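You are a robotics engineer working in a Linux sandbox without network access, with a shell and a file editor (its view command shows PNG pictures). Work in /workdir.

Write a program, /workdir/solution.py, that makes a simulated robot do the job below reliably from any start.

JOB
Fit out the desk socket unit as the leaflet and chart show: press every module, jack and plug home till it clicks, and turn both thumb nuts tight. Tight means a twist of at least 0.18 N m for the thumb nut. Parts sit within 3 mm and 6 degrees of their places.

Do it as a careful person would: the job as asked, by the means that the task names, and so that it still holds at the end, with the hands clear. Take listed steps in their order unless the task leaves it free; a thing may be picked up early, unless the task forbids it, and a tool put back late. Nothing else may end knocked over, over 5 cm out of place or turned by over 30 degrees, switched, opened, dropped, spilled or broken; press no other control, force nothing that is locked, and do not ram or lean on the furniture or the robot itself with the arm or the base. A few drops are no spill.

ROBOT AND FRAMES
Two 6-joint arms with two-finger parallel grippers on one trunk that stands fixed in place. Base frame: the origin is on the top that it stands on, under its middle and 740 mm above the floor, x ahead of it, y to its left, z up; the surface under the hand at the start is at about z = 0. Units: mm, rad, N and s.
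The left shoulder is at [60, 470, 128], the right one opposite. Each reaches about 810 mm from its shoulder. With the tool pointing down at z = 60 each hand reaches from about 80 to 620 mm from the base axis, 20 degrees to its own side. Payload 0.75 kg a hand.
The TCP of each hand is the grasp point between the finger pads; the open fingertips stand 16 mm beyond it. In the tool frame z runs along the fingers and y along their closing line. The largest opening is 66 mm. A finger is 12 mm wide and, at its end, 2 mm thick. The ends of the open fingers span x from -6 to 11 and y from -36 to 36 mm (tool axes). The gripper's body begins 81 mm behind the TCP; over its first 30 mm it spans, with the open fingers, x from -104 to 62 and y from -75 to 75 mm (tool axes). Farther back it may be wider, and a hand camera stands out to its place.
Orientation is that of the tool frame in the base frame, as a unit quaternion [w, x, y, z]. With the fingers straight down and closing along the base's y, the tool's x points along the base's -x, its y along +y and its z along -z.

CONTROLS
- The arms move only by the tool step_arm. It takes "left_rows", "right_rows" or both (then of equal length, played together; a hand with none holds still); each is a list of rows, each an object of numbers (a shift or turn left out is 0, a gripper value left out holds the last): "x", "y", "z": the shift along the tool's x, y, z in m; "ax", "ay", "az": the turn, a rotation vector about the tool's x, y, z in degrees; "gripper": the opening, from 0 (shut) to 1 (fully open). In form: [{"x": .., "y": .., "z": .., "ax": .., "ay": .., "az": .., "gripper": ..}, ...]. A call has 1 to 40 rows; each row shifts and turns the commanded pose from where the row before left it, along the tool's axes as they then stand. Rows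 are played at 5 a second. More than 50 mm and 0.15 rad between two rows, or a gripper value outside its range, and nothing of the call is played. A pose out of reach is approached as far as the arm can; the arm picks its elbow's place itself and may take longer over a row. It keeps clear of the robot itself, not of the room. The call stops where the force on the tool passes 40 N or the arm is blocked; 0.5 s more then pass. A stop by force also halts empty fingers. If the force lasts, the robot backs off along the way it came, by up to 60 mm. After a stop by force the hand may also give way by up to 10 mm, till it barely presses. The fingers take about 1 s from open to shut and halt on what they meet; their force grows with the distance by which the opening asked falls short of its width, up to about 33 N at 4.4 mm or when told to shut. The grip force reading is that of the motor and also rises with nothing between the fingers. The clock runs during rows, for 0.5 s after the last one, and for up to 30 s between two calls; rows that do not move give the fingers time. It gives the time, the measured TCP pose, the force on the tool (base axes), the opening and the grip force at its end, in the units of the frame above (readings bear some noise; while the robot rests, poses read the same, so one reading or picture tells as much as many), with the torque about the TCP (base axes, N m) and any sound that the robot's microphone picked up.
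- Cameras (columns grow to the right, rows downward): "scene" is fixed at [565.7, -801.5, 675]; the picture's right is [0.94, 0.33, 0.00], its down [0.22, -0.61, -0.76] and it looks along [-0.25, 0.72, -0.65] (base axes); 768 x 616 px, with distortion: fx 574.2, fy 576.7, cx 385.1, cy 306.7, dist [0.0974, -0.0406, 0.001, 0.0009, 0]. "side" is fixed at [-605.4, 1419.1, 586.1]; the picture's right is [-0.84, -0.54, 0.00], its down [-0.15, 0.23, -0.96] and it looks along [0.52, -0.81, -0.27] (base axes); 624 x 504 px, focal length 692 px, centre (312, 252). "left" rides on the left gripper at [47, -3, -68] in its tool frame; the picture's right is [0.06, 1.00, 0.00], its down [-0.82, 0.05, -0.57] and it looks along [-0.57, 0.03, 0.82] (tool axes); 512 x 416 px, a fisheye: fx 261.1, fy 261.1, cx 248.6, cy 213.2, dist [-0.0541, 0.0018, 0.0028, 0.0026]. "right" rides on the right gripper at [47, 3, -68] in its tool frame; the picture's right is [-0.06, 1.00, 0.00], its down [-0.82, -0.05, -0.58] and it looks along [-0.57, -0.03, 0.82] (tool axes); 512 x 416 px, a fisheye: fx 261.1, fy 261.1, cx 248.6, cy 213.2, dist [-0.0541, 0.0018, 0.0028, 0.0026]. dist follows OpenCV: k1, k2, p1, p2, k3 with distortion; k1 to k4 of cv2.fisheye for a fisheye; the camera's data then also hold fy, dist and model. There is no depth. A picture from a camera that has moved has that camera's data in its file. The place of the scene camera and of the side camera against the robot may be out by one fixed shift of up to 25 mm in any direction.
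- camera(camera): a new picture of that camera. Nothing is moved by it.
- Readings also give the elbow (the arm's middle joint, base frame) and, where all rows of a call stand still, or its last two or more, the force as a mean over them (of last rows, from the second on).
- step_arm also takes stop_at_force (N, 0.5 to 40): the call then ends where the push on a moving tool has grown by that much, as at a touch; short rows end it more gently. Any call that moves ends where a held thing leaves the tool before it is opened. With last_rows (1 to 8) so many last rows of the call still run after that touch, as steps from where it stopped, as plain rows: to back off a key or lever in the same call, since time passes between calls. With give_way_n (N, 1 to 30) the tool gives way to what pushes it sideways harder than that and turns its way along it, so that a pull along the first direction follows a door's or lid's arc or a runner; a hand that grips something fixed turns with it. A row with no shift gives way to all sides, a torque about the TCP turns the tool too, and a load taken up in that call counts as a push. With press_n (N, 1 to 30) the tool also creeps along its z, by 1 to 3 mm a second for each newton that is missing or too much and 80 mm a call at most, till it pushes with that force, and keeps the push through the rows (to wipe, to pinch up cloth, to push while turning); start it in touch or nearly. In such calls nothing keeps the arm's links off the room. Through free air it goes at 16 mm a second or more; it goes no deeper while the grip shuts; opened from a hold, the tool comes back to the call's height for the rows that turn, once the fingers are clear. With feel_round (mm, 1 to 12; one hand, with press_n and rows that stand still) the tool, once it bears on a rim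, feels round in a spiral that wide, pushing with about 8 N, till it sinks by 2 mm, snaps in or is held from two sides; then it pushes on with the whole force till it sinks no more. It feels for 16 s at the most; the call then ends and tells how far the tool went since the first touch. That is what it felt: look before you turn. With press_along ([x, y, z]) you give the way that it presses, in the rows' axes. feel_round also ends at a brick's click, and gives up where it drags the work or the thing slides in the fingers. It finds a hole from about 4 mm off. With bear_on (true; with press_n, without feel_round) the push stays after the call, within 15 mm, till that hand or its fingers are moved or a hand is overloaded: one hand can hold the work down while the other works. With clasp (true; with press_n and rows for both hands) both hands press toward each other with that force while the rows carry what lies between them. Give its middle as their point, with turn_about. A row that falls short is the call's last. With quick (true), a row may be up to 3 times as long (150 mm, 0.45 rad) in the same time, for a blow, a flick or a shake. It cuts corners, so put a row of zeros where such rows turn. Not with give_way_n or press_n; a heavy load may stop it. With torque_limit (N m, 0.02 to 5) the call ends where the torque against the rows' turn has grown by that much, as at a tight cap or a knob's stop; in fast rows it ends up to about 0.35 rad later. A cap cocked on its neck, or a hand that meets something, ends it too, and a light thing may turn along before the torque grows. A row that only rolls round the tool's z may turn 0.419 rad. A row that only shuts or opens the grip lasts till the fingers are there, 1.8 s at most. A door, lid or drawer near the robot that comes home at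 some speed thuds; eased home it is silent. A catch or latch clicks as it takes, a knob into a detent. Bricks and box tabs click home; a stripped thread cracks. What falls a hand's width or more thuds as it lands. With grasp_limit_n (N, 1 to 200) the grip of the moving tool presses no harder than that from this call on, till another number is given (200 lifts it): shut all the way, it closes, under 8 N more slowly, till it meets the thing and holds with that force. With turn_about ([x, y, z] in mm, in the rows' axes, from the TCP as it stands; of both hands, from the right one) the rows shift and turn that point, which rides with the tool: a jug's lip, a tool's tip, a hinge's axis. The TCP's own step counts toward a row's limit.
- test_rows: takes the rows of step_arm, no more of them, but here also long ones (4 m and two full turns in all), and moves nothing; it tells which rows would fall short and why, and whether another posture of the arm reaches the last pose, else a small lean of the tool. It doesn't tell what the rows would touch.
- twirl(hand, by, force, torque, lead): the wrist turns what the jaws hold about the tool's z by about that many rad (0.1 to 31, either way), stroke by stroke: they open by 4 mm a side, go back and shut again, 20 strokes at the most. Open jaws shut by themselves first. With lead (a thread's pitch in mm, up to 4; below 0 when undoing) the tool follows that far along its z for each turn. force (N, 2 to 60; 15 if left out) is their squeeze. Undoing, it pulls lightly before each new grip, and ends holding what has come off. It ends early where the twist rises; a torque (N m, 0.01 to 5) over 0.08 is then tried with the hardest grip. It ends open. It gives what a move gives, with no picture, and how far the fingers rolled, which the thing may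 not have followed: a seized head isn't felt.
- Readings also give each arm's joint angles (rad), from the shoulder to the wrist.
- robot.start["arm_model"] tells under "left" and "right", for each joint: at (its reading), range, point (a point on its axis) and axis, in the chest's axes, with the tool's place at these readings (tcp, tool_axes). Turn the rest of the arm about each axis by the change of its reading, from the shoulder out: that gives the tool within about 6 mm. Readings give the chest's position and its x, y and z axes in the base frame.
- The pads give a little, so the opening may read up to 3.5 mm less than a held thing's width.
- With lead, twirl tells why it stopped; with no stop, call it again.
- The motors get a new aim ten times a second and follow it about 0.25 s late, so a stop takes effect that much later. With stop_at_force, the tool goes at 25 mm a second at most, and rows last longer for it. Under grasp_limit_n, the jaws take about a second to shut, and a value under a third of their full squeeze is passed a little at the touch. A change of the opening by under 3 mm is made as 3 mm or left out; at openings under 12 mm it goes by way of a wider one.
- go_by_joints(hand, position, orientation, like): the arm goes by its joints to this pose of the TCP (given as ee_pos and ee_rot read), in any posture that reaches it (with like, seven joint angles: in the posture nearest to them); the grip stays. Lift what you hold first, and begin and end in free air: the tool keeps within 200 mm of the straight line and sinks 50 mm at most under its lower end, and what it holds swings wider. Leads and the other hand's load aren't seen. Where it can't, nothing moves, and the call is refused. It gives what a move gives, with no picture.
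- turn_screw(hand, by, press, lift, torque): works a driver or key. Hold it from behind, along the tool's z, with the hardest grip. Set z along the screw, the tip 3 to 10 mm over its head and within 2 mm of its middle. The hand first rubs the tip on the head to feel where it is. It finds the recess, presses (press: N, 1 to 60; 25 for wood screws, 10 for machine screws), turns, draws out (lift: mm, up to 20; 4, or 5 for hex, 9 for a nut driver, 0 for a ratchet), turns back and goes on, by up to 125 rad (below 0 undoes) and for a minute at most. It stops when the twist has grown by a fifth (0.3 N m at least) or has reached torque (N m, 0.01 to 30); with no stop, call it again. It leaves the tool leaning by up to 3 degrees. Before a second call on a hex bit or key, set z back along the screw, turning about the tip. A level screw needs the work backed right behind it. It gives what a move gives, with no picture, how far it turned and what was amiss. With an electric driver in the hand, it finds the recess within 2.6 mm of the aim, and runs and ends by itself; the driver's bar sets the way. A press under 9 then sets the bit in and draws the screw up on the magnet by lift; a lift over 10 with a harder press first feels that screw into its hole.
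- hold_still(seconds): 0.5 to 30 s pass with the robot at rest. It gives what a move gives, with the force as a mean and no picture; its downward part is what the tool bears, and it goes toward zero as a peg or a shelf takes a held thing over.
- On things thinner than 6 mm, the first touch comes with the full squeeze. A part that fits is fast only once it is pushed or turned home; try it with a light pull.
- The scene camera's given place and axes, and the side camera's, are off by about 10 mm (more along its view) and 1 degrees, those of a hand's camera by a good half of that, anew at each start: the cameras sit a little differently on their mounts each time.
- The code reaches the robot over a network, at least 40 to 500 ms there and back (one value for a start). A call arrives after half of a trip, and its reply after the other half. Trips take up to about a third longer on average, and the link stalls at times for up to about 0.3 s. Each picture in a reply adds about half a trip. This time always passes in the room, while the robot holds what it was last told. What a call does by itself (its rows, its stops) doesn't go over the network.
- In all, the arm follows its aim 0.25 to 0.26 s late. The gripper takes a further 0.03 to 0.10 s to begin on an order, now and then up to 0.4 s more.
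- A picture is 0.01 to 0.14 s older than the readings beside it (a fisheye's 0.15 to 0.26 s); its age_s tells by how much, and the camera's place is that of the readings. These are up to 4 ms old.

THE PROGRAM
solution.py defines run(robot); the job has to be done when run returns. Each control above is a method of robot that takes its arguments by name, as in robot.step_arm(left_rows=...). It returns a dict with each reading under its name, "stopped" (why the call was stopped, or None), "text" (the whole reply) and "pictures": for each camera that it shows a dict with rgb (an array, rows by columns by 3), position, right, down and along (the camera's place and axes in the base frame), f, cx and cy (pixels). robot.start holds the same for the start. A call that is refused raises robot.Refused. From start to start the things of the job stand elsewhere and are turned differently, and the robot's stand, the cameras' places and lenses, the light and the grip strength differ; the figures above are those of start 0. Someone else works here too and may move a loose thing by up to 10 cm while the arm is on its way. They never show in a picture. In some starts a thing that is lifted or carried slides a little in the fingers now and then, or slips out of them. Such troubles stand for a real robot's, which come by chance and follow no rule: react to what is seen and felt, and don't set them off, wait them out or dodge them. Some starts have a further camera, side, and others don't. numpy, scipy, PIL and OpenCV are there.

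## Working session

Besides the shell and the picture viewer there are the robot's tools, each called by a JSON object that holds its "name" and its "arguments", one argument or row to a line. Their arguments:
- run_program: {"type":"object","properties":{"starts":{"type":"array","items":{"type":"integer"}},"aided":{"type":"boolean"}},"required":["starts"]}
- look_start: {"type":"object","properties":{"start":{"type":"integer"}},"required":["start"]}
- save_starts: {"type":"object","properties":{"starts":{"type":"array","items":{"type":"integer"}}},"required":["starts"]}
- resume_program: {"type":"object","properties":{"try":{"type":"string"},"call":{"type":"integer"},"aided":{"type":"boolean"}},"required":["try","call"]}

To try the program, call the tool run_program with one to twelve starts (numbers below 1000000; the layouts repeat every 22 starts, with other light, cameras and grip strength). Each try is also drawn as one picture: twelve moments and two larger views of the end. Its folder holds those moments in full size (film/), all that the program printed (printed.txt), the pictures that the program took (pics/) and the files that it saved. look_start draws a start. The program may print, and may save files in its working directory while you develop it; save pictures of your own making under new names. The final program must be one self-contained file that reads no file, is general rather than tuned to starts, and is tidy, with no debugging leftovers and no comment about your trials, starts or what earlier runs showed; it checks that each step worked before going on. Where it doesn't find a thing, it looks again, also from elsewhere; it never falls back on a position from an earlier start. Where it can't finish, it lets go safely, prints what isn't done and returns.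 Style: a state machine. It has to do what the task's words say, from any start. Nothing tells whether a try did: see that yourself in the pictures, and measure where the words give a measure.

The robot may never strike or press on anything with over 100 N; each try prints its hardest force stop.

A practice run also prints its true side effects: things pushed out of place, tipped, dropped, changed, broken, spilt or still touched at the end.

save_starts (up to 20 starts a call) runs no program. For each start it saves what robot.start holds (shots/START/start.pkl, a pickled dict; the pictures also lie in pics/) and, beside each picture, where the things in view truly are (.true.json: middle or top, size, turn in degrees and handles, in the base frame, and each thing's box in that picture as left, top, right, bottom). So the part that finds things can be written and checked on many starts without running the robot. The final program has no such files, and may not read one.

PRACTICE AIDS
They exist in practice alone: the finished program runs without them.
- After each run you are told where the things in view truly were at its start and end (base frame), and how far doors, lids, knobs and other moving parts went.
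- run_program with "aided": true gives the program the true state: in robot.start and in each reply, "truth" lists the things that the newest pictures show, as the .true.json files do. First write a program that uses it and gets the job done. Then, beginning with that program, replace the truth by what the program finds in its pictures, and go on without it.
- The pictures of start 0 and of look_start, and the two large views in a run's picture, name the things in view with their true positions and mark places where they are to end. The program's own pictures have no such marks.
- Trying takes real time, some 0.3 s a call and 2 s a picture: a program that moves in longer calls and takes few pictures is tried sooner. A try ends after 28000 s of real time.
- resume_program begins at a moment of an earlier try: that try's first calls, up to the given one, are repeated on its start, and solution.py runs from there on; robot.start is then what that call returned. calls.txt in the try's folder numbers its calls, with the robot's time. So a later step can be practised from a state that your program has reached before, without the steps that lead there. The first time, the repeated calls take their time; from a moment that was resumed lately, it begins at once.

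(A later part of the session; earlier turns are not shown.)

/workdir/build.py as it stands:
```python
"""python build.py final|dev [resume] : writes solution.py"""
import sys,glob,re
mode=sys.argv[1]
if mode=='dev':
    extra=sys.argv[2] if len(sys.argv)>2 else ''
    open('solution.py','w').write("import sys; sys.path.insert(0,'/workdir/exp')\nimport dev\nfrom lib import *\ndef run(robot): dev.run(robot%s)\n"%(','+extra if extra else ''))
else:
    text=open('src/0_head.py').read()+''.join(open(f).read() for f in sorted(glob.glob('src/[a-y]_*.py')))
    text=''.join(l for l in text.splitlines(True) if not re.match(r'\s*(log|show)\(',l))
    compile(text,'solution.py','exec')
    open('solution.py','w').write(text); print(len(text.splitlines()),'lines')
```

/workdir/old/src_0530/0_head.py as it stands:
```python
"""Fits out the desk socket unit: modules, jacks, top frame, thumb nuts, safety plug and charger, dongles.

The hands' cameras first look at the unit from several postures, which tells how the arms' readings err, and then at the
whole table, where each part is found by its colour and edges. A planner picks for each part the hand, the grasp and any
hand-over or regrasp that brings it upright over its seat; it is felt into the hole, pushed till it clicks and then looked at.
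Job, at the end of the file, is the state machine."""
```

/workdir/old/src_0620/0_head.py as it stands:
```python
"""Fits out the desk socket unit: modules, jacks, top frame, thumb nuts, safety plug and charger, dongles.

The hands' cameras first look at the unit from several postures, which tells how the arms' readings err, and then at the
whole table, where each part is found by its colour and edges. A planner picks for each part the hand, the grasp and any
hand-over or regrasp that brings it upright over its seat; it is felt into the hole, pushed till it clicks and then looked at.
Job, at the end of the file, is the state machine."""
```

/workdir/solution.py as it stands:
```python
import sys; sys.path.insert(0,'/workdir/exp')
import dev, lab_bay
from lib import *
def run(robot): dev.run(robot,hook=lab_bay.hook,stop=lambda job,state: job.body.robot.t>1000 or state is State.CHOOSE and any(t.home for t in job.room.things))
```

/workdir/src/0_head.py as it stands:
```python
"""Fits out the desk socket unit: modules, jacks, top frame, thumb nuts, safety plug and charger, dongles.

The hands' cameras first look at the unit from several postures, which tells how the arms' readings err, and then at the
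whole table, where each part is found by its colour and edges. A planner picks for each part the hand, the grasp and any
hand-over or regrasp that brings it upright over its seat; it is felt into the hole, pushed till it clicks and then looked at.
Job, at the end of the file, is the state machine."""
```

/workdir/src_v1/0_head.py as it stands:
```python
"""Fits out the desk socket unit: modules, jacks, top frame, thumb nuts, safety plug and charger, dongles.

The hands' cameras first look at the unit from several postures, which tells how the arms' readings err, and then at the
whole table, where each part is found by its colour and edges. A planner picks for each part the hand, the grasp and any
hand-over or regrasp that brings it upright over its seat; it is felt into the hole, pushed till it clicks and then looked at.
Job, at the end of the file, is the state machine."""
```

```bash
cd /workdir && sed -n 1,330p src/k_job.py
```

```text
# ---------------------------------------------------------------- the job

State = enum.Enum("State", "SURVEY CHOOSE SEEK DRAG APPROACH TAKE CHECK_HOLD DECIDE HAND_OVER SET_DOWN INSERT INSPECT PRESS GAUGE "
                           "TIGHTEN TAKE_FRAME SET_FRAME RECOVER FINISH END")
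MOST_EFFORTS, MOST_TROUBLES = 30, 80
AWKWARD = 13
TIGHTENING, NUT_OPENING = (0.28, 0.28, 0.25, 0.25, 0.21, 0.21), 33.0
PRESSES = (10, 18, 26, 32, 32)
OFFSETS = ((0.6, 0), (0, 0), (2, 0), (0.6, 1.5), (0.6, -1.5), (-1.5, 0))


class Job:
    """The state machine. Each state is the method of its name, and returns the next state."""

    def __init__(self, robot):
        self.room = Room(make_things())
        self.body = Scout(robot, self.room)
        self.arms = list(self.body.arms.values())
        self.thing, self.plan, self.arm, self.detail, self.attempt = None, None, None, None, None
        self.reached, self.failed, self.troubles = None, None, 0

    def run(self, state=State.SURVEY):
        while state is not State.END:
            log(state.name, self.thing and self.thing.name, job=self, state=state)
            self.attempt = None if state is not State.RECOVER else self.attempt
            try:
                state = getattr(self, state.name.lower())()
            except Trouble as trouble:
                log("TROUBLE", trouble)
                self.troubles, self.failed = self.troubles + 1, state
                state = State.END if state is State.FINISH else State.RECOVER if self.troubles < MOST_TROUBLES else State.FINISH
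            self.listen()
        undone = [thing.name for thing in self.room.things if not thing.home]
        print("Not done: " + ", ".join(undone) if undone else "Every part has clicked home and both thumb nuts are tight.")

    def listen(self):
        """Note what has clicked in and what has popped out. Returns whether the thing in hand is clicked in."""
        sounds, self.body.sounds = self.body.sounds, []
        for sound in sounds:
            fast = [t for t in self.room.things if t.clicked]
            if sound != "pop" and self.thing:
                self.thing.clicked = True
            elif fast:
                loosened = self.thing if self.thing in fast else min(fast, key=lambda t: min(norm(t.middle - a.tool[:3, 3]) for a in self.arms))
                loosened.clicked, loosened.home = False, False
        return bool(self.thing and self.thing.clicked)

    def survey(self):
        room = self.room
        views = self.body.survey()
        frame, loose = next(t for t in room.things if t.kind is FRAME), [t for t in room.things if t.kind is not FRAME]
        find_frame(views, frame, room, room.unit @ pose((FRAME_X, 0, 12)), 15, 4)
        find_boards(views, room)
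        find_things(views, loose, room, True)
        room.unexplored = []
        log("unit", room.unit[:3, 3], [(t.name, round(t.merit, 2)) for t in room.things if t.merit < SURE])
        self.body.seek([t for t in loose if t.merit < SURE], None, views)
        for thing in loose:
            thing.searches = int(thing.pose is None)
        left, right = (t for t in loose if t.kind is NUT)
        if left.pose is not None and right.pose is not None and left.pose[1, 3] < right.pose[1, 3]:
            left.pose, right.pose = right.pose, left.pose
        return State.CHOOSE

    def in_the_way(self, thing, margin):
        """The loose things that are on a thing's way into its seat, or that lie on the frame."""
        seat = self.room.seats(thing)[0]
        poses = lifted(seat, np.arange(2, thing.kind.depth + 25, 8)[:, None])
        if thing.kind is FRAME:
            poses = np.concatenate([poses, lifted(thing.pose, np.array([[8], [20]]))])
        hulls = shape_hulls(thing.shape, pose())
        return [t for t in self.room.placed([thing]) if not (t.home or t.entered or t.kind is FRAME)
                and clearance(hulls, poses, Blocks([(t.shape.boxes, t.pose, 0)]), margin + 1).min() < margin]

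    def start_on(self, thing, aside):
        """Plan for a thing. Returns the state that begins with it, or None if there is no way."""
        if thing.efforts >= MOST_EFFORTS:
            return None
        self.thing, thing.efforts = thing, thing.efforts + 1
        self.plan = Plan(self.body, thing, aside)
        cost = self.plan.pick(self.arms).cost
        if cost > AWKWARD and not thing.entered and thing.pose[2, 2] < 0.9:
            self.detail = self.plan.drag(self.arms)
            log("  drag %.1f for %.1f" % (self.detail.cost, cost))
            if self.detail.cost < cost:
                return State.DRAG
        return State.APPROACH if np.isfinite(cost) else None

    def set_aside(self, things):
        return next(filter(None, (self.start_on(thing, True) for thing in dict.fromkeys(things))), None)

    def choose(self):
        """Take the leaflet's steps in their order; first find what is lost, and clear away what is in the way."""
        todo = [t for t in self.room.things if not t.home]
        stage = min((t.stage for t in todo), default=math.inf)
        self.thing = next((t for t in todo if t.pose is None and t.searches < (3 if t.stage == stage else 1)), None)
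        if self.thing:
            return State.SEEK
        due = [t for t in todo if t.stage == stage and t.pose is not None and t.efforts < MOST_EFFORTS]
        due.sort(key=lambda t: (not t.entered, t.efforts // 8, round(t.shape.hi[2]), abs(t.middle[1])))
        early = [t for t in todo if t.entered and t.host and not t.clicked and (not t.host.entered or t.stage > FRAME_STEP >= stage)]
        blockers = {t: [] if t.entered else self.in_the_way(t, -1) for t in due}
        if state := self.set_aside(sum(blockers.values(), early)):
            return state
        for thing in (t for t in due if not blockers[t]):
            if thing.kind is FRAME or thing.entered:
                self.thing, thing.efforts = thing, thing.efforts + 1
                doubtful = thing.host and thing.host.twofold and not thing.clicked and (thing.on_trial or thing.presses)
                return {FRAME: State.TAKE_FRAME, NUT: State.TIGHTEN}.get(thing.kind, State.GAUGE if doubtful else State.PRESS)
            if state := self.start_on(thing, False):
                return state
        for thing in due:
            near = [t for t in self.room.placed([thing]) if not (t.home or t.entered or t.kind is FRAME)
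                    and norm(t.middle - thing.middle) < t.shape.radius + thing.shape.radius + 25]
            if state := self.set_aside(near + self.in_the_way(thing, 25)):
                return state
        for thing in due:
            thing.efforts += 6
            thing.lose(thing.middle)
        return State.CHOOSE if due else State.FINISH

    def seek(self):
        thing = self.thing
        thing.searches += 1
        if thing.twofold:
            thing.proven, thing.turns = False, 2
        if thing.kind is FRAME:
            self.body.seek_frame(thing)
        else:
            self.body.seek([t for t in self.room.things if t.pose is None and t.colour == thing.colour], thing.last_seen)
        if thing.pose is not None:
            thing.searches = 0
        return State.CHOOSE

    def drag(self):
        """Drag a thing that lies too near a wall with the shut fingertips."""
        body, thing, (_, arm, tool, goal) = self.body, self.thing, self.detail
        self.arm, self.attempt, planned = arm, (arm.hand, thing.pose @ tool), thing.pose
        body.park(body.other(arm))
        body.travel(arm, lifted(thing.pose @ tool, 48), 50)
        error = body.sight_lying(body.look(arm), thing, 7.5)
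        if thing.shape.apart(thing.pose, planned) < SLID:
            body.grip({arm: 0})
            start, end = error @ thing.pose @ tool, error @ goal @ tool
            body.slide(arm, lifted(start, 12))
            sink, way = body.touch(arm, start) - apply(start, TIP)[2] - 2.5, unit((end - arm.tool)[:3, 3] * (1, 1, 0))
            here, aim = lifted(arm.tool, -2.5), lifted(end, sink)
            for _ in range(7):
                body.play({arm: arm.commands(arm.line(here, aim, 1.5))[:-1]})
                miss = (end - arm.tool)[:3, 3] * (1, 1, 0) + 0.5 * way
                log("  dragged", (arm.tool - end)[:3, 3], arm.force)
                if norm(miss) < 0.8:
                    break
                here, aim = aim, shifted(aim, np.clip(miss, -2.5, 2.5))
            body.relax(arm)
            thing.pose = goal
            body.withdraw(arm, 48, EZ)
        return State.CHOOSE

    def stand_off(self, arms):
        """Go near the best grasp, and return it."""
        pick = self.plan.pick(arms)
        if not np.isfinite(pick.cost):
            raise Trouble("no way to take it")
        self.arm, self.thing.pose, self.attempt = pick.arm, pick.pose, (pick.arm.hand, pick.pose @ pick.tool)
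        goal = lifted(backed(pick.pose @ pick.tool, 25), 28)
        log("  pick %.1f" % pick.cost, self.arm.hand, "site", self.plan.grasps.points[pick.number][2], self.plan.grasps.widths[pick.number], "open", pick.opening, "tilt %.0f" % angle_to(goal[:3, 2], -EZ), "skew %.0f" % angle_to(pick.tool[:3, 1], self.plan.grasps.tools[pick.number, :3, 1]), self.thing.middle)
        if np.abs(difference(goal, self.arm.tool) / (12, 12, 12, 0.2, 0.2, 0.2)).max() > 1 or abs(pick.opening - self.arm.width) > 2:
            self.body.park(self.body.other(self.arm))
            self.body.travel(self.arm, goal, pick.opening)
        return pick

    def approach(self):
        self.detail = self.stand_off(self.arms).cost
        self.body.sight_lying(self.body.look(self.arm), self.thing, 7.5)
        return State.TAKE

    def close_on(self, arm, number, T, opening):
        """Shut the fingers on the thing at T, which they square and centre, or else open them again."""
        grasps = self.plan.grasps
        self.body.grip({arm: 0})
        log("  shut", arm.width, grasps.widths[number], arm.force)
        if abs(arm.width + 0.7 - grasps.widths[number]) > 2.6:
            self.body.grip({arm: opening})
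            raise Trouble("the fingers did not shut on it as they should")
        T = inv(self.reached) @ T
        point, closing = apply(T, grasps.points[number]), T[:3, :3] @ grasps.tools[number, :3, 1]
        arm.hold(self.thing, pose(point * (1, 0, 1), exp_rot(np.cross(closing, EY))) @ pose(-point) @ T, grasps.widths[number])

    def reach(self, arm, goal, most=6):
        self.body.slide(arm, goal, 5)
        miss = norm(apply(arm.tool, TIP) - apply(goal, TIP))
        log("  reached", apply(inv(goal), arm.tool[:3, 3]), arm.force)
        if miss > most:
            raise Trouble("the fingers were held up")
        if miss > 1.6:
            self.body.slide(arm, goal, 3)
            log("  reached", apply(inv(goal), arm.tool[:3, 3]), arm.force)
        self.reached = arm.tool

    def take(self):
        body, thing = self.body, self.thing
        if self.plan.pick([self.arm]).cost > self.detail + 3:
            return State.CHOOSE
        pick, arm = self.stand_off([self.arm]), self.arm
        body.slide(arm, backed(thing.pose @ pick.tool, 18), 10)
        error = body.sight_lying(body.look(arm), thing, 3)
        wedged = clearance(gripper_hulls(arm.width), (thing.pose @ pick.tool)[None], self.plan.blocks, 1)[0] < -0.5
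        self.reach(arm, error @ thing.pose @ pick.tool, 14 if wedged else 6)
        if wedged:
            body.grip({arm: 0}, 7)
            body.relax(arm)
            self.reached = arm.tool
        self.close_on(arm, pick.number, error @ thing.pose, pick.opening)
        where, thing.pose = thing.middle, None
        body.withdraw(arm, 60, EZ)
        self.listen()
        thing.lose(where)
        return State.DECIDE if body.sight_load(arm, body.look(arm)) else State.CHECK_HOLD

    def check_hold(self):
        """Let the other hand see from the side how the thing sits in the fingers."""
        body, holder = self.body, self.arm
        viewer, holder.leeway = body.other(holder), max(holder.leeway, holder.doubt + 0.03)
        stance = inv(holder.grasp) @ pose(PAD, rot_x(rad(-90 * SIDE[holder.hand]))) @ pose((0, 0, -45 - holder.held_width / 2))
        place = meeting(body, holder, stance, OPENING)
        body.park(viewer)
        body.travel(holder, place @ inv(holder.grasp))
        body.travel(viewer, holder.tool @ holder.grasp @ stance, OPENING)
        body.sight_load_sidelong(holder, body.look(viewer))
        body.park(viewer)
        return State.DECIDE

    def decide(self):
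        self.thing.efforts += 1
        cost, state, self.detail = self.plan.next_move(self.arm)
        if not self.plan.aside and (self.thing.efforts > MOST_EFFORTS or not np.isfinite(cost)):
            self.plan = Plan(self.body, self.thing, True)
            cost, state, self.detail = self.plan.next_move(self.arm)
        log("  next %.1f" % cost, self.arm.hand, "tilt %.0f" % angle_to(inv(self.arm.grasp)[:3, 2], -EZ))
        if np.isfinite(cost) and self.thing.efforts < MOST_EFFORTS + 5:
            return state
        self.put_off([self.arm])
        return State.CHOOSE

    def put_off(self, arms):
        """Lower what the hands hold till it bears, and let go."""
        for _ in range(3):
            heights = [arm.tool[2, 3] for arm in arms]
            self.body.play({arm: [arm.command] * 25 for arm in arms}, press_n=4, press_along=(-arms[0].tool[2, :3]).tolist())
            if max(height - arm.tool[2, 3] for height, arm in zip(heights, arms)) < 40:
                break
        for arm in arms:
            arm.load.lose(apply(arm.tool, TIP))
        self.let_go({arm: arm.width + 12 for arm in arms})

    def let_go(self, openings, distance=22, rise=30):
        for arm in openings:
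            arm.load = None
        self.body.grip(openings)
        for arm in openings:
            self.body.withdraw(arm, distance)
            if rise:
                self.body.withdraw(arm, rise, EZ)

    def hand_over(self):
        body, thing, giver, number = self.body, self.thing, self.arm, self.detail
        taker, grasp = body.other(giver), self.plan.grasps.tools[number]
        opening, self.attempt = self.plan.grasps.widths[number] + 2 * PASS_SLACK, ("pass", grasp)
        place = meeting(body, giver, grasp, opening)
        log("  meet", place[:3, 3], "site", self.plan.grasps.points[number][2], self.plan.grasps.widths[number], "V %.0f" % angle_to(grasp[:3, 2], inv(giver.grasp)[:3, 2]))
        body.park(taker)
        body.travel(giver, place @ inv(giver.grasp))
        if not body.sight_load(giver, body.look(giver)):
            return State.CHECK_HOLD
        T, views = giver.tool @ giver.grasp, []
        body.travel(taker, backed(T @ grasp, 62), opening)
        views.append(body.look(taker))
        body.slide(taker, backed(T @ grasp, 22), 10)
        views.append(body.look(taker))
        hand = [(solid_shape(gripper_boxes(giver.width)), giver.tool)]
        fits = [fit_shape(views, thing.shape, shifted(T, d), firm(1.2, 0.8, lever=T[:3, :3] @ thing.shape.middle), hand, (5, 3, 2), T, 200)
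                for d in np.r_[np.zeros((1, 3)), np.eye(3) * 2.5, np.eye(3) * -2.5]]
        fit = max(fits, key=lambda f: f.score - 0.01 * norm(f.T - T) ** 2)
        log("  offered %.2f" % fit.score, difference(fit.T, T) * (1, 1, 1, 57, 57, 57))
        show(views[1], "offered", thing, fit.T)
        if fit.score < 0.45 and not body.sight_load(giver, body.look(giver)):
            body.withdraw(taker, 50)
            return State.CHECK_HOLD
        T = fit.T if fit.score > 0.35 else T
        self.reach(taker, T @ grasp)
        self.close_on(taker, number, T, opening)
        self.arm = taker
        self.let_go({giver: giver.held_width + 2 * PASS_SLACK}, 65, 0)
        steady = body.sight_load(taker, body.look(taker))
        body.park(giver)
        return State.DECIDE if steady else State.CHECK_HOLD

    def set_down(self):
        body, arm, thing, (place, opening) = self.body, self.arm, self.thing, self.detail
        self.attempt = arm.hand, place @ inv(arm.grasp)
        log("  down at", apply(place, thing.shape.middle), place[2, :3])
        body.park(body.other(arm))
        body.travel(arm, lifted(place, 50) @ inv(arm.grasp))
        if not body.sight_load(arm, body.look(arm)):
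            return State.CHECK_HOLD
        body.slide(arm, lifted(place, 8) @ inv(arm.grasp), 10)
        body.slide(arm, lifted(place, -1) @ inv(arm.grasp), 2.5)
        height = (arm.tool @ arm.grasp - place)[2, 3]
        log("  down", (arm.tool @ arm.grasp - place)[:3, 3], arm.force)
        if height > 5:
            raise Trouble("something is under it")
        thing.pose, thing.merit = lifted(arm.tool @ arm.grasp, -height), SURE
        self.let_go({arm: opening})
        return State.CHOOSE

    def feel(self, arm, force):
        """Press down and feel round for the hole."""
        self.body.play({arm: [arm.command] * 3}, press_n=force, feel_round=3, press_along=(-arm.tool[2, :3]).tolist())

    def push(self, arm, point, forces):
        """Push straight down at a point, ever harder till it clicks, and ease off."""
        for force in forces:
            if self.listen():
                break
            command = arm.bearing(point, -EZ * force)
            whole = self.body.play({arm: list(np.linspace(arm.command, command, 4)[1:]) + [command] * 3})
            log("  push", force, "%.1f" % apply(arm.tool, TIP)[2], arm.force)
```

```bash
cd /workdir && sed -n 331,623p src/k_job.py; cat exp/dev.py
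```

```text
            if not whole:
                break
        self.body.relax(arm)

    def sight_hole(self, view, seat):
        """Where the arm has to put its load for it to be at seat, by a view of both."""
        thing, mouth = self.thing, apply(inv(self.room.unit), seat[:3, 3]) + EZ * self.thing.kind.depth
        return self.body.sight_place(view, mouth, [(thing.shape, view.tool @ self.arm.grasp)], None if self.plan.aside else thing.host) @ seat

    def is_in(self, arm, seat):
        """Whether the held thing has clicked, or is seen to have entered its hole. Sets its pose if so."""
        body, thing, height = self.body, self.thing, 0.0
        if not self.listen():
            view = body.look(arm)
            body.sight_load(arm, view)
            off = difference(view.tool @ arm.seeming_grasp, self.sight_hole(view, seat))
            log("  in?", off * (1, 1, 1, 57, 57, 57))
            height = off[2]
            if norm(off[:2]) > 3 or norm(off[3:5]) > rad(10) or height > thing.kind.depth - np.clip(0.33 * thing.kind.depth, 3, 9):
                return False
        thing.pose, thing.merit, thing.entered, thing.presses = lifted(seat, max(height, 0)), SURE, not self.plan.aside, 0
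        return True

    def insert(self):
        """Bring the thing over its hole as the camera sees both, and feel it in."""
        body, arm, thing, (seat, opening) = self.body, self.arm, self.thing, self.detail
        depth, self.attempt, thing.offered = thing.kind.depth, (arm.hand, seat @ inv(arm.grasp)), True
        inward, gentle = unit((shoulder(arm.hand) - seat[:3, 3]) * (1, 1, 0)), thing.on_trial or thing.kind is NUT or self.plan.aside
        body.park(body.other(arm))
        body.travel(arm, lifted(seat, depth + 38) @ inv(arm.grasp))
        for _ in range(3):
            body.slide(arm, lifted(seat, depth + 14) @ inv(arm.grasp))
            view = body.look(arm)
            if not body.sight_load(arm, view):
                body.withdraw(arm, 25, EZ)
                return State.CHECK_HOLD
            found, offset = self.sight_hole(view, seat), OFFSETS[thing.misses % len(OFFSETS)] @ np.array([inward, np.cross(EZ, inward)])
            body.hover(arm, shifted(found, EZ * (depth + 2.5) + offset) @ inv(arm.grasp), arm.grasp[:3, 3], 0.9)
            log("  over", (arm.tool @ arm.grasp - found)[:3, 3] - EZ * depth, inward)
            self.feel(arm, 6 if gentle else 8)
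            log("  felt", (arm.tool @ arm.grasp - found)[:3, 3], arm.force)
            if not (gentle or self.listen()) and (arm.tool @ arm.grasp - found)[2, 3] < depth - 1.5:
                self.feel(arm, 20)
                log("  felt", (arm.tool @ arm.grasp - found)[:3, 3], arm.force)
            if self.is_in(arm, seat):
                self.let_go({arm: opening}, 30, 25 * self.plan.aside)
                return State.CHOOSE if self.plan.aside else State.INSPECT
            thing.misses, height = thing.misses + 1, (arm.tool @ arm.grasp - found)[2, 3]
            body.withdraw(arm, max(20, depth + 22 - height), EZ)
            if arm.doubt > arm.leeway or height > depth + 3:
                break
        raise Trouble("it does not go in")

    def inspect(self):
        """A part is home when it has clicked and is seen to sit low."""
        thing = self.thing
        seat = self.room.seat_near(thing, thing.pose)
        merit, _ = self.body.sight_seated(self.body.look(self.arm), thing)
        if self.listen() and ((thing.pose - seat)[2, 3] < 1.8 or thing.presses > 0):
            thing.pose, thing.home = seat, True
            if thing.host:
                thing.host.proven = True
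        elif merit < 0.56 and not thing.clicked:
            thing.lose(seat[:3, 3])
        elif thing.presses > 2:
            thing.entered = False
        self.body.withdraw(self.arm, 25, EZ)
        return State.CHOOSE

    def come_over(self, point, width, turns):
        """Bring the best placed hand, upright, over a point of the thing in its seat. Returns its pose there, as it sees it."""
        body, thing, options = self.body, self.thing, []
        tools = np.array([tool_at(apply(thing.pose, point), self.room.unit[:3, :3] @ rot_z(rad(turn)) @ EY, -EZ) for turn in turns])
        gaps = clearance(gripper_hulls(width), tools, self.room.blocks([thing]), 8)
        for arm in self.arms:
            q = arm.geometry.rough_joints(tools)
            costs = strain(q) + strain(arm.geometry.rough_joints(lifted(tools, 30))) + crowding(gaps) + 0.1 * np.nan_to_num(np.abs(q - arm.q)).sum(1)
            options.append((costs.min(), arm, tools[costs.argmin()]))
        cost, self.arm, goal = min(options, key=lambda option: option[0])
        if not np.isfinite(cost):
            raise Trouble("no hand gets there")
        body.park(body.other(self.arm))
        body.travel(self.arm, lifted(goal, 30), width)
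        merit, error = body.sight_seated(body.look(self.arm), thing)
        if merit < 0.56 and not thing.clicked:
            thing.lose(thing.middle)
            raise Trouble("it is not in its seat")
        return error @ tool_at(apply(thing.pose, point), goal[:3, 1], -EZ)

    def press(self):
        """Press a part home with the fingertips."""
        thing = self.thing
        thing.presses += 1
        top = EZ * (42 if thing.kind is MODULE else thing.shape.hi[2])
        goal = self.come_over(top, thing.kind.straddle, (0, 180) if thing.kind.straddle else (0, 90, 180, 270))
        self.body.slide(self.arm, lifted(goal, 1), 5)
        clicked, thing.clicked = thing.clicked, False
        self.push(self.arm, apply(goal, TIP), PRESSES[:2] if clicked else PRESSES)
        thing.clicked = self.listen() or clicked
        self.body.withdraw(self.arm, 30)
        self.body.grip({self.arm: 50})
        return State.INSPECT

    def gauge(self):
        """Feel how high a part stands in a twofold module. In its own hole it rests on the catch, or else clicks when pressed;
        if it does neither, the module has to be turned round."""
        body, thing, host = self.body, self.thing, self.thing.host
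        thing.presses += 1
        goal, arm = self.come_over(EZ * thing.shape.hi[2], MODULE.straddle, (0, 180)), self.arm
        goal, rise = lifted(goal, (self.room.seat_near(thing, thing.pose) - thing.pose)[2, 3]), thing.shape.hi[2] - thing.kind.depth
        face = body.touch(arm, lifted(goal, -rise))
        body.slide(arm, lifted(goal, 12))
        body.grip({arm: thing.kind.straddle})
        goal = lifted(goal, face + rise - apply(goal, TIP)[2])
        low, high = thing.kind.catch
        body.slide(arm, goal, 3)
        for forces in ((7,), PRESSES)[not thing.on_trial:]:
            self.push(arm, apply(goal, TIP), forces)
            proud = body.touch(arm, goal) - face - rise
            log("  proud %.2f" % proud)
            if low < proud < high or self.listen():
                break
        host.proven = self.listen() or -1.5 < proud < high
        if -1.5 < proud < low and not thing.clicked:
            host.pose, host.turns, host.entered, host.home = self.room.seats(host)[0] @ pose(R=tipped(2, 180)), 1, False, False
        body.withdraw(arm, 30)
        body.grip({arm: 50})
        return State.INSPECT

    def stroke(self, arm, goal, squeeze, angle, step, torque):
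        """Take the nut anew and turn it on by an angle. Returns whether the twist rose to a torque (N m) on the way."""
        body, end = self.body, 2.8 * SIDE[arm.hand]
        body.grip({arm: NUT_OPENING})
        if abs(arm.q[5] + end) < angle + 0.05:
            body.roll(arm, SIDE[arm.hand] * (arm.q[5] - end), 0.41)
        goal = min(goal @ pose(R=rot_z(circle_steps(0.5))), key=lambda T: norm(T - arm.tool))
        if norm((goal - arm.tool)[:3, 3]) > 1.5:
            body.hover(arm, goal, np.zeros(3), 1.5)
        body.grip({arm: 0}, squeeze)
        log("  stroke", arm.width, arm.squeeze, (arm.tool - goal)[:3, 3], "%.2f" % arm.q[5], "%.2f" % arm.torque[2])
        if abs(arm.width - 24.3) > 2.5:
            raise Trouble("the nut is not between the fingers")
        stopped = not body.roll(arm, angle, step, torque_limit=torque)
        log("  turned", arm.width, arm.squeeze, (arm.tool - goal)[:3, 3], "%.2f" % arm.q[5], "%.2f" % arm.torque[2], arm.force)
        return stopped

    def tighten(self):
        """Run a thumb nut down with a light grip, then turn it with a firm one. It is home when the twist has risen and it sits low."""
        body, nut = self.body, self.thing
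        seat = lifted(self.room.seats(nut)[0], -NUT_TRAVEL)
        goal = self.come_over(EZ * (5.5 + (seat - nut.pose)[2, 3]), NUT_OPENING + 4, range(0, 360, 30)) @ pose((TIP[0], 0, 0))
        arm = self.arm
        self.reach(arm, goal)
        any(self.stroke(arm, goal, 18, 5.5, 0.4, 0.1) for _ in range(10))
        stops = itertools.accumulate(self.stroke(arm, goal, 200, 1.2, 0.04, torque) for torque in TIGHTENING)
        tight = 2 in stops
        body.grip({arm: NUT_OPENING + 4})
        body.withdraw(arm, 30, EZ)
        body.sight_seated(body.look(arm), nut)
        if tight and (nut.pose - seat)[2, 3] < 3:
            nut.pose, nut.home = seat, True
        return State.CHOOSE

    def take_frame(self):
        """Take the frame by both ends."""
        body, frame, seat, grasps = self.body, self.thing, self.room.seats(self.thing)[0], {}
        frame.pose = max(frame.pose @ pose(R=rot_z(circle_steps(180))), key=lambda T: T[1, 1])
        for arm in self.arms:
            side, ends = SIDE[arm.hand], np.array([165, 175, 155, 185, 145, 135, 125])
            tools = np.array([tool_at(np.array([0, side * y, 3.0]), side * EX, -EZ) for y in ends])
            costs = access(arm, np.array([frame.pose, seat])[:, None] @ tools, 58.2, self.room.blocks([frame]), 45, frame.mishaps)[0]
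            tool, sighted = tools[np.argmin(np.minimum(costs, 50).sum(0) + np.abs(ends - 165) / 40)], frame.pose
            self.attempt = arm.hand, frame.pose @ tool
            body.travel(arm, lifted(frame.pose @ tool, 42), OPENING)
            for reach in (7, 2):
                view, others = body.look(arm), self.room.shapes([frame])
                starts = [sighted] + best_starts([view], frame.shape, [sighted], level_shifts(reach, 1), 1, others, 150)
                fit = best_fit([view], frame.shape, starts, firm((2, 2, 0.6), 0.4, lever=(sighted @ tool - sighted)[:3, 3]), others)
                log("  frame %.2f" % fit.score, tool[1, 3], difference(fit.T, sighted) * (1, 1, 1, 57, 57, 57))
                show(view, "frame", frame, fit.T, tool[:3, 3])
                if fit.score < 0.4:
                    frame.lose(frame.middle)
                    raise Trouble("the frame is no longer there")
                sighted = fit.T
                body.hover(arm, lifted(sighted @ tool, 13), TIP, 1.3)
            self.reach(arm, sighted @ tool)
            grasps[arm] = inv(arm.tool) @ sighted
        body.grip({arm: 0 for arm in self.arms})
        if any(abs(arm.width - 57.7) > 2.5 for arm in self.arms):
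            body.grip({arm: OPENING for arm in self.arms})
            raise Trouble("the fingers did not shut on the frame")
        for arm in self.arms:
            arm.hold(frame, grasps[arm], arm.width)
        self.detail = frame.pose
        frame.lose(frame.middle)
        return State.SET_FRAME

    def set_frame(self):
        """Carry the frame over the studs, and feel each end onto its own."""
        body, frame, start, seat = self.body, self.thing, self.detail, self.room.seats(self.thing)[0]
        holes, studs = {arm: EY * STUD_Y * SIDE[arm.hand] for arm in self.arms}, {}
        top = max([STUD_TOP + 4] + [apply(t.pose, t.shape.corners)[:, 2].max() for t in self.room.placed() if t.entered])
        held, over = {arm: inv(start) @ arm.tool for arm in self.arms}, lifted(seat, top + 10 - HOUSING_TOP)

        def carry(A, B, count):
            body.follow({arm: [arm.joints(nudged(A, difference(B, A) * k / count) @ held[arm]) for k in range(1, count + 1)] for arm in self.arms})

        def gap(arm):
            return apply(arm.tool @ arm.grasp, holes[arm]) - studs[arm]

        raised = lifted(start, (over - start)[2, 3])
        carry(start, raised, 8)
        carry(raised, over, 10)
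        for _ in range(3):
            for arm in self.arms:
                view = body.look(arm)
                T = view.tool @ arm.grasp
                fit = fit_shape([view], frame.shape, T, firm(1.3, 1.0, lever=T[:3, :3] @ holes[arm]), self.room.shapes())
                arm.grasp = inv(view.tool) @ fit.T
                studs[arm] = apply(body.sight_place(view, holes[arm] + EZ * 50, [(frame.shape, fit.T)]) @ seat, holes[arm])
                log("  frame %.2f" % fit.score, gap(arm))
            body.follow({arm: [arm.joints(shifted(arm.tool, (EZ * (FRAME.depth + 2) - gap(arm)) * k / 4)) for k in range(1, 5)] for arm in self.arms})
            for arm in self.arms * 3:
                if gap(arm)[2] > 1.0:
                    self.feel(arm, 8)
                    log("  felt", *[gap(a) for a in self.arms])
            if max(gap(arm)[2] for arm in self.arms) < 8:
                break
            body.follow({arm: [arm.joints(lifted(arm.tool, (FRAME.depth + 12 - gap(arm)[2]) * k / 8)) for k in range(1, 9)] for arm in self.arms})
        else:
            carry(over, raised, 10)
            carry(raised, start, 10)
            frame.pose = start
            self.let_go({arm: OPENING for arm in self.arms})
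            return State.CHOOSE
        body.play({arm: [arm.command] * 10 for arm in self.arms}, press_n=10)
        log("  pressed", *[gap(a) for a in self.arms])
        frame.pose, heights = seat, []
        self.let_go({arm: OPENING for arm in self.arms}, 35, 0)
        for arm in self.arms:
            view = body.look(arm)
            body.sight_place(view, holes[arm] + EZ * 50, [])
            fit = best_fit([view], frame.shape, lifted(seat, np.array([[0], [3], [7]])), firm((0.5, 0.5, 2), 0.7, lever=holes[arm]), self.room.shapes([frame]))
            heights.append((apply(fit.T, holes[arm]) - apply(seat, holes[arm]))[2] if fit.score > 0.35 else np.inf)
            show(view, "seated", frame, fit.T, holes[arm])
            body.withdraw(arm, 25, EZ)
        log("  frame heights", heights)
        frame.home = max(heights) < 2.5
        return State.CHOOSE

    def recover(self):
        """Back off, and see what the hands still hold."""
        body = self.body
        body.call("hold_still", seconds=1.0)
        if self.thing and self.attempt:
            self.thing.mishaps.append(self.attempt)
        dropped = [arm for arm in self.arms if arm.load and arm.width < EMPTY]
        for arm in dropped:
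            arm.load.lose(apply(arm.tool, TIP))
            arm.load = None
        holders = [arm for arm in self.arms if arm.load]
        if holders and holders[0].load.kind is FRAME:
            self.put_off(holders)
            holders = []
        elif len(holders) > 1:
            self.let_go({body.other(self.arm): body.other(self.arm).width + 2 * PASS_SLACK}, 0, 0)
            holders = [self.arm]
        for arm in self.arms:
            if arm not in holders and (arm.tool[2, 3] < 120 or norm((arm.tool - body.other(arm).tool)[:3, 3]) < 80):
                body.withdraw(arm, 55)
        if not holders:
            return State.SURVEY if self.room.unexplored else State.CHOOSE
        self.arm = holders[0]
        if self.listen() and self.thing.kind is not NUT:
            self.thing.pose = self.room.seat_near(self.thing, self.arm.tool @ self.arm.grasp)
            self.thing.entered = True
            self.let_go({self.arm: self.arm.width + 9}, 30, 0)
            return State.INSPECT
        if self.arm.tool[2, 3] < 140:
            body.withdraw(self.arm, 35, EZ)
        return State.DECIDE if self.failed is State.CHECK_HOLD else State.CHECK_HOLD

    def finish(self):
        holders = [arm for arm in self.arms if arm.load]
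        if holders:
            self.put_off(holders)
        for arm in self.arms:
            self.body.park(arm)
        return State.END


def run(robot):
    Job(robot).run()
"""dev wrapper: logs, state pickles, resume"""
import sys; sys.path.insert(0,'/workdir/exp')
import lib
from lib import *
import traceback, copy, json
class Proxy:
    def __init__(s,robot,n=0): s.r=robot; s.n=n; s.t=robot.start['t']; s.start=robot.start; s.Refused=robot.Refused; s.picn={}; s.truths=open('truth.pkl','wb')
    def __getattr__(s,name):
        f=getattr(s.r,name)
        def g(**k):
            s.n+=1; r=f(**k); s.t=r.get('t',s.t) or s.t
            if r.get('truth'): pickle.dump((s.n,r['truth']),s.truths); s.truths.flush()
            if name!='camera':
                e=extra(r['text']).replace('; the commanded pose is now the measured one','')
                if e: lib.log('    TEXT',e[:300])
            return r
        return g
def fmt(a):
    if isinstance(a,np.ndarray): return '['+' '.join('%.1f'%x for x in a.ravel())+']'
    if isinstance(a,float): return '%.1f'%a
    if isinstance(a,(list,tuple)): return '('+', '.join(x if isinstance(x,str) else '%.2f'%x if isinstance(x,float) else fmt(x) for x in a)+')'
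    return str(a)
def run(robot,resume=None,patch=None,stop=None,hook=None):
    out=open('log.txt','w'); shows=open('shows.pkl','wb'); os.makedirs('st',exist_ok=True)
    P=Proxy(robot,int(resume.split('/')[-1].split('.')[0]) if resume else 0)
    moves=open('moves.pkl','wb'); play0=lib.Body.play
    def play(s,commands,widths=None,**o):
        pre={a.hand:dict(q0=a.q,c0=a.command,bias=a.bias.copy(),cmds=np.array(c)) for a,c in commands.items()}
        try: return play0(s,commands,widths,**o)
        finally:
            for a in commands: pickle.dump(dict(pre[a.hand],hand=a.hand,n=P.n,q1=a.q,o=o,stopped=s.stopped,force=a.force),moves)
            moves.flush()
    lib.Body.play=play
    def log(*a,job=None,state=None,arm=None,way=None,slow=None):
        if way is not None: pickle.dump(dict(hand=arm.hand,n=P.n,way=np.array(way),slow=slow),moves)
        print('%d %.0f %.0f'%(P.n,P.t,time.process_time()),*map(fmt,a),file=out,flush=True)
        if job is not None and state.name in('CHOOSE','DECIDE','RECOVER'):
            r,job.body.robot=job.body.robot,None
            try: pickle.dump((job,state.name,{k:getattr(lib,k).grasps for k in KINDS}),open('st/%d.pkl'%P.n,'wb'))
            finally: job.body.robot=r
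        if job is not None and hook: hook(job,state)
        if job is not None and stop and stop(job,state): raise KeyboardInterrupt
    def show(view,tag,thing,T,at=None):
        pickle.dump(dict(n=view.call,tag=tag,name=thing.name,T=T,at=at,view={k:x for k,x in view.__dict__.items() if k not in('tone','free','unmasked','maps')}),shows); shows.flush()
    lib.log,lib.show=log,show
    look0=lib.Body.look
    def look(s,arm):
        v=look0(s,arm); v.call=P.n; P.first=v.first=getattr(P,'__dict__').get('first',v.number-1); return v
    lib.Body.look=look
    seek0=lib.Scout.seek
    def seek(s,things,around,views=()):
        if views: pickle.dump(dict(views=[({k:x for k,x in v.__dict__.items() if k not in('tone','free','unmasked','maps')}) for v in views],unit=s.room.unit),open('wide.pkl','wb'))
        return seek0(s,things,around,views)
    lib.Scout.seek=seek
    try:
        if resume:
            job,state=load_job('/workdir/runs/'+resume); job.body.robot=P
            if patch: patch(job)
            job.run(State[state])
        else: Job(P).run()
    except KeyboardInterrupt: print('stopped by dev')
    except Exception: log(traceback.format_exc()); print(traceback.format_exc()[-600:])
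    log('END')
```

```bash
cd /workdir && python build.py final && python -m pyflakes solution.py 2>&1 | head; cp solution.py /tmp/final_test.py; python build.py dev "stop=lambda job,state: job.body.robot.t>4200" && cat solution.py && cp -r src old/src_0640
```

```text
2741 lines
python3.13: No module named pyflakes
import sys; sys.path.insert(0,'/workdir/exp')
import dev
from lib import *
def run(robot): dev.run(robot,stop=lambda job,state: job.body.robot.t>4200)
```

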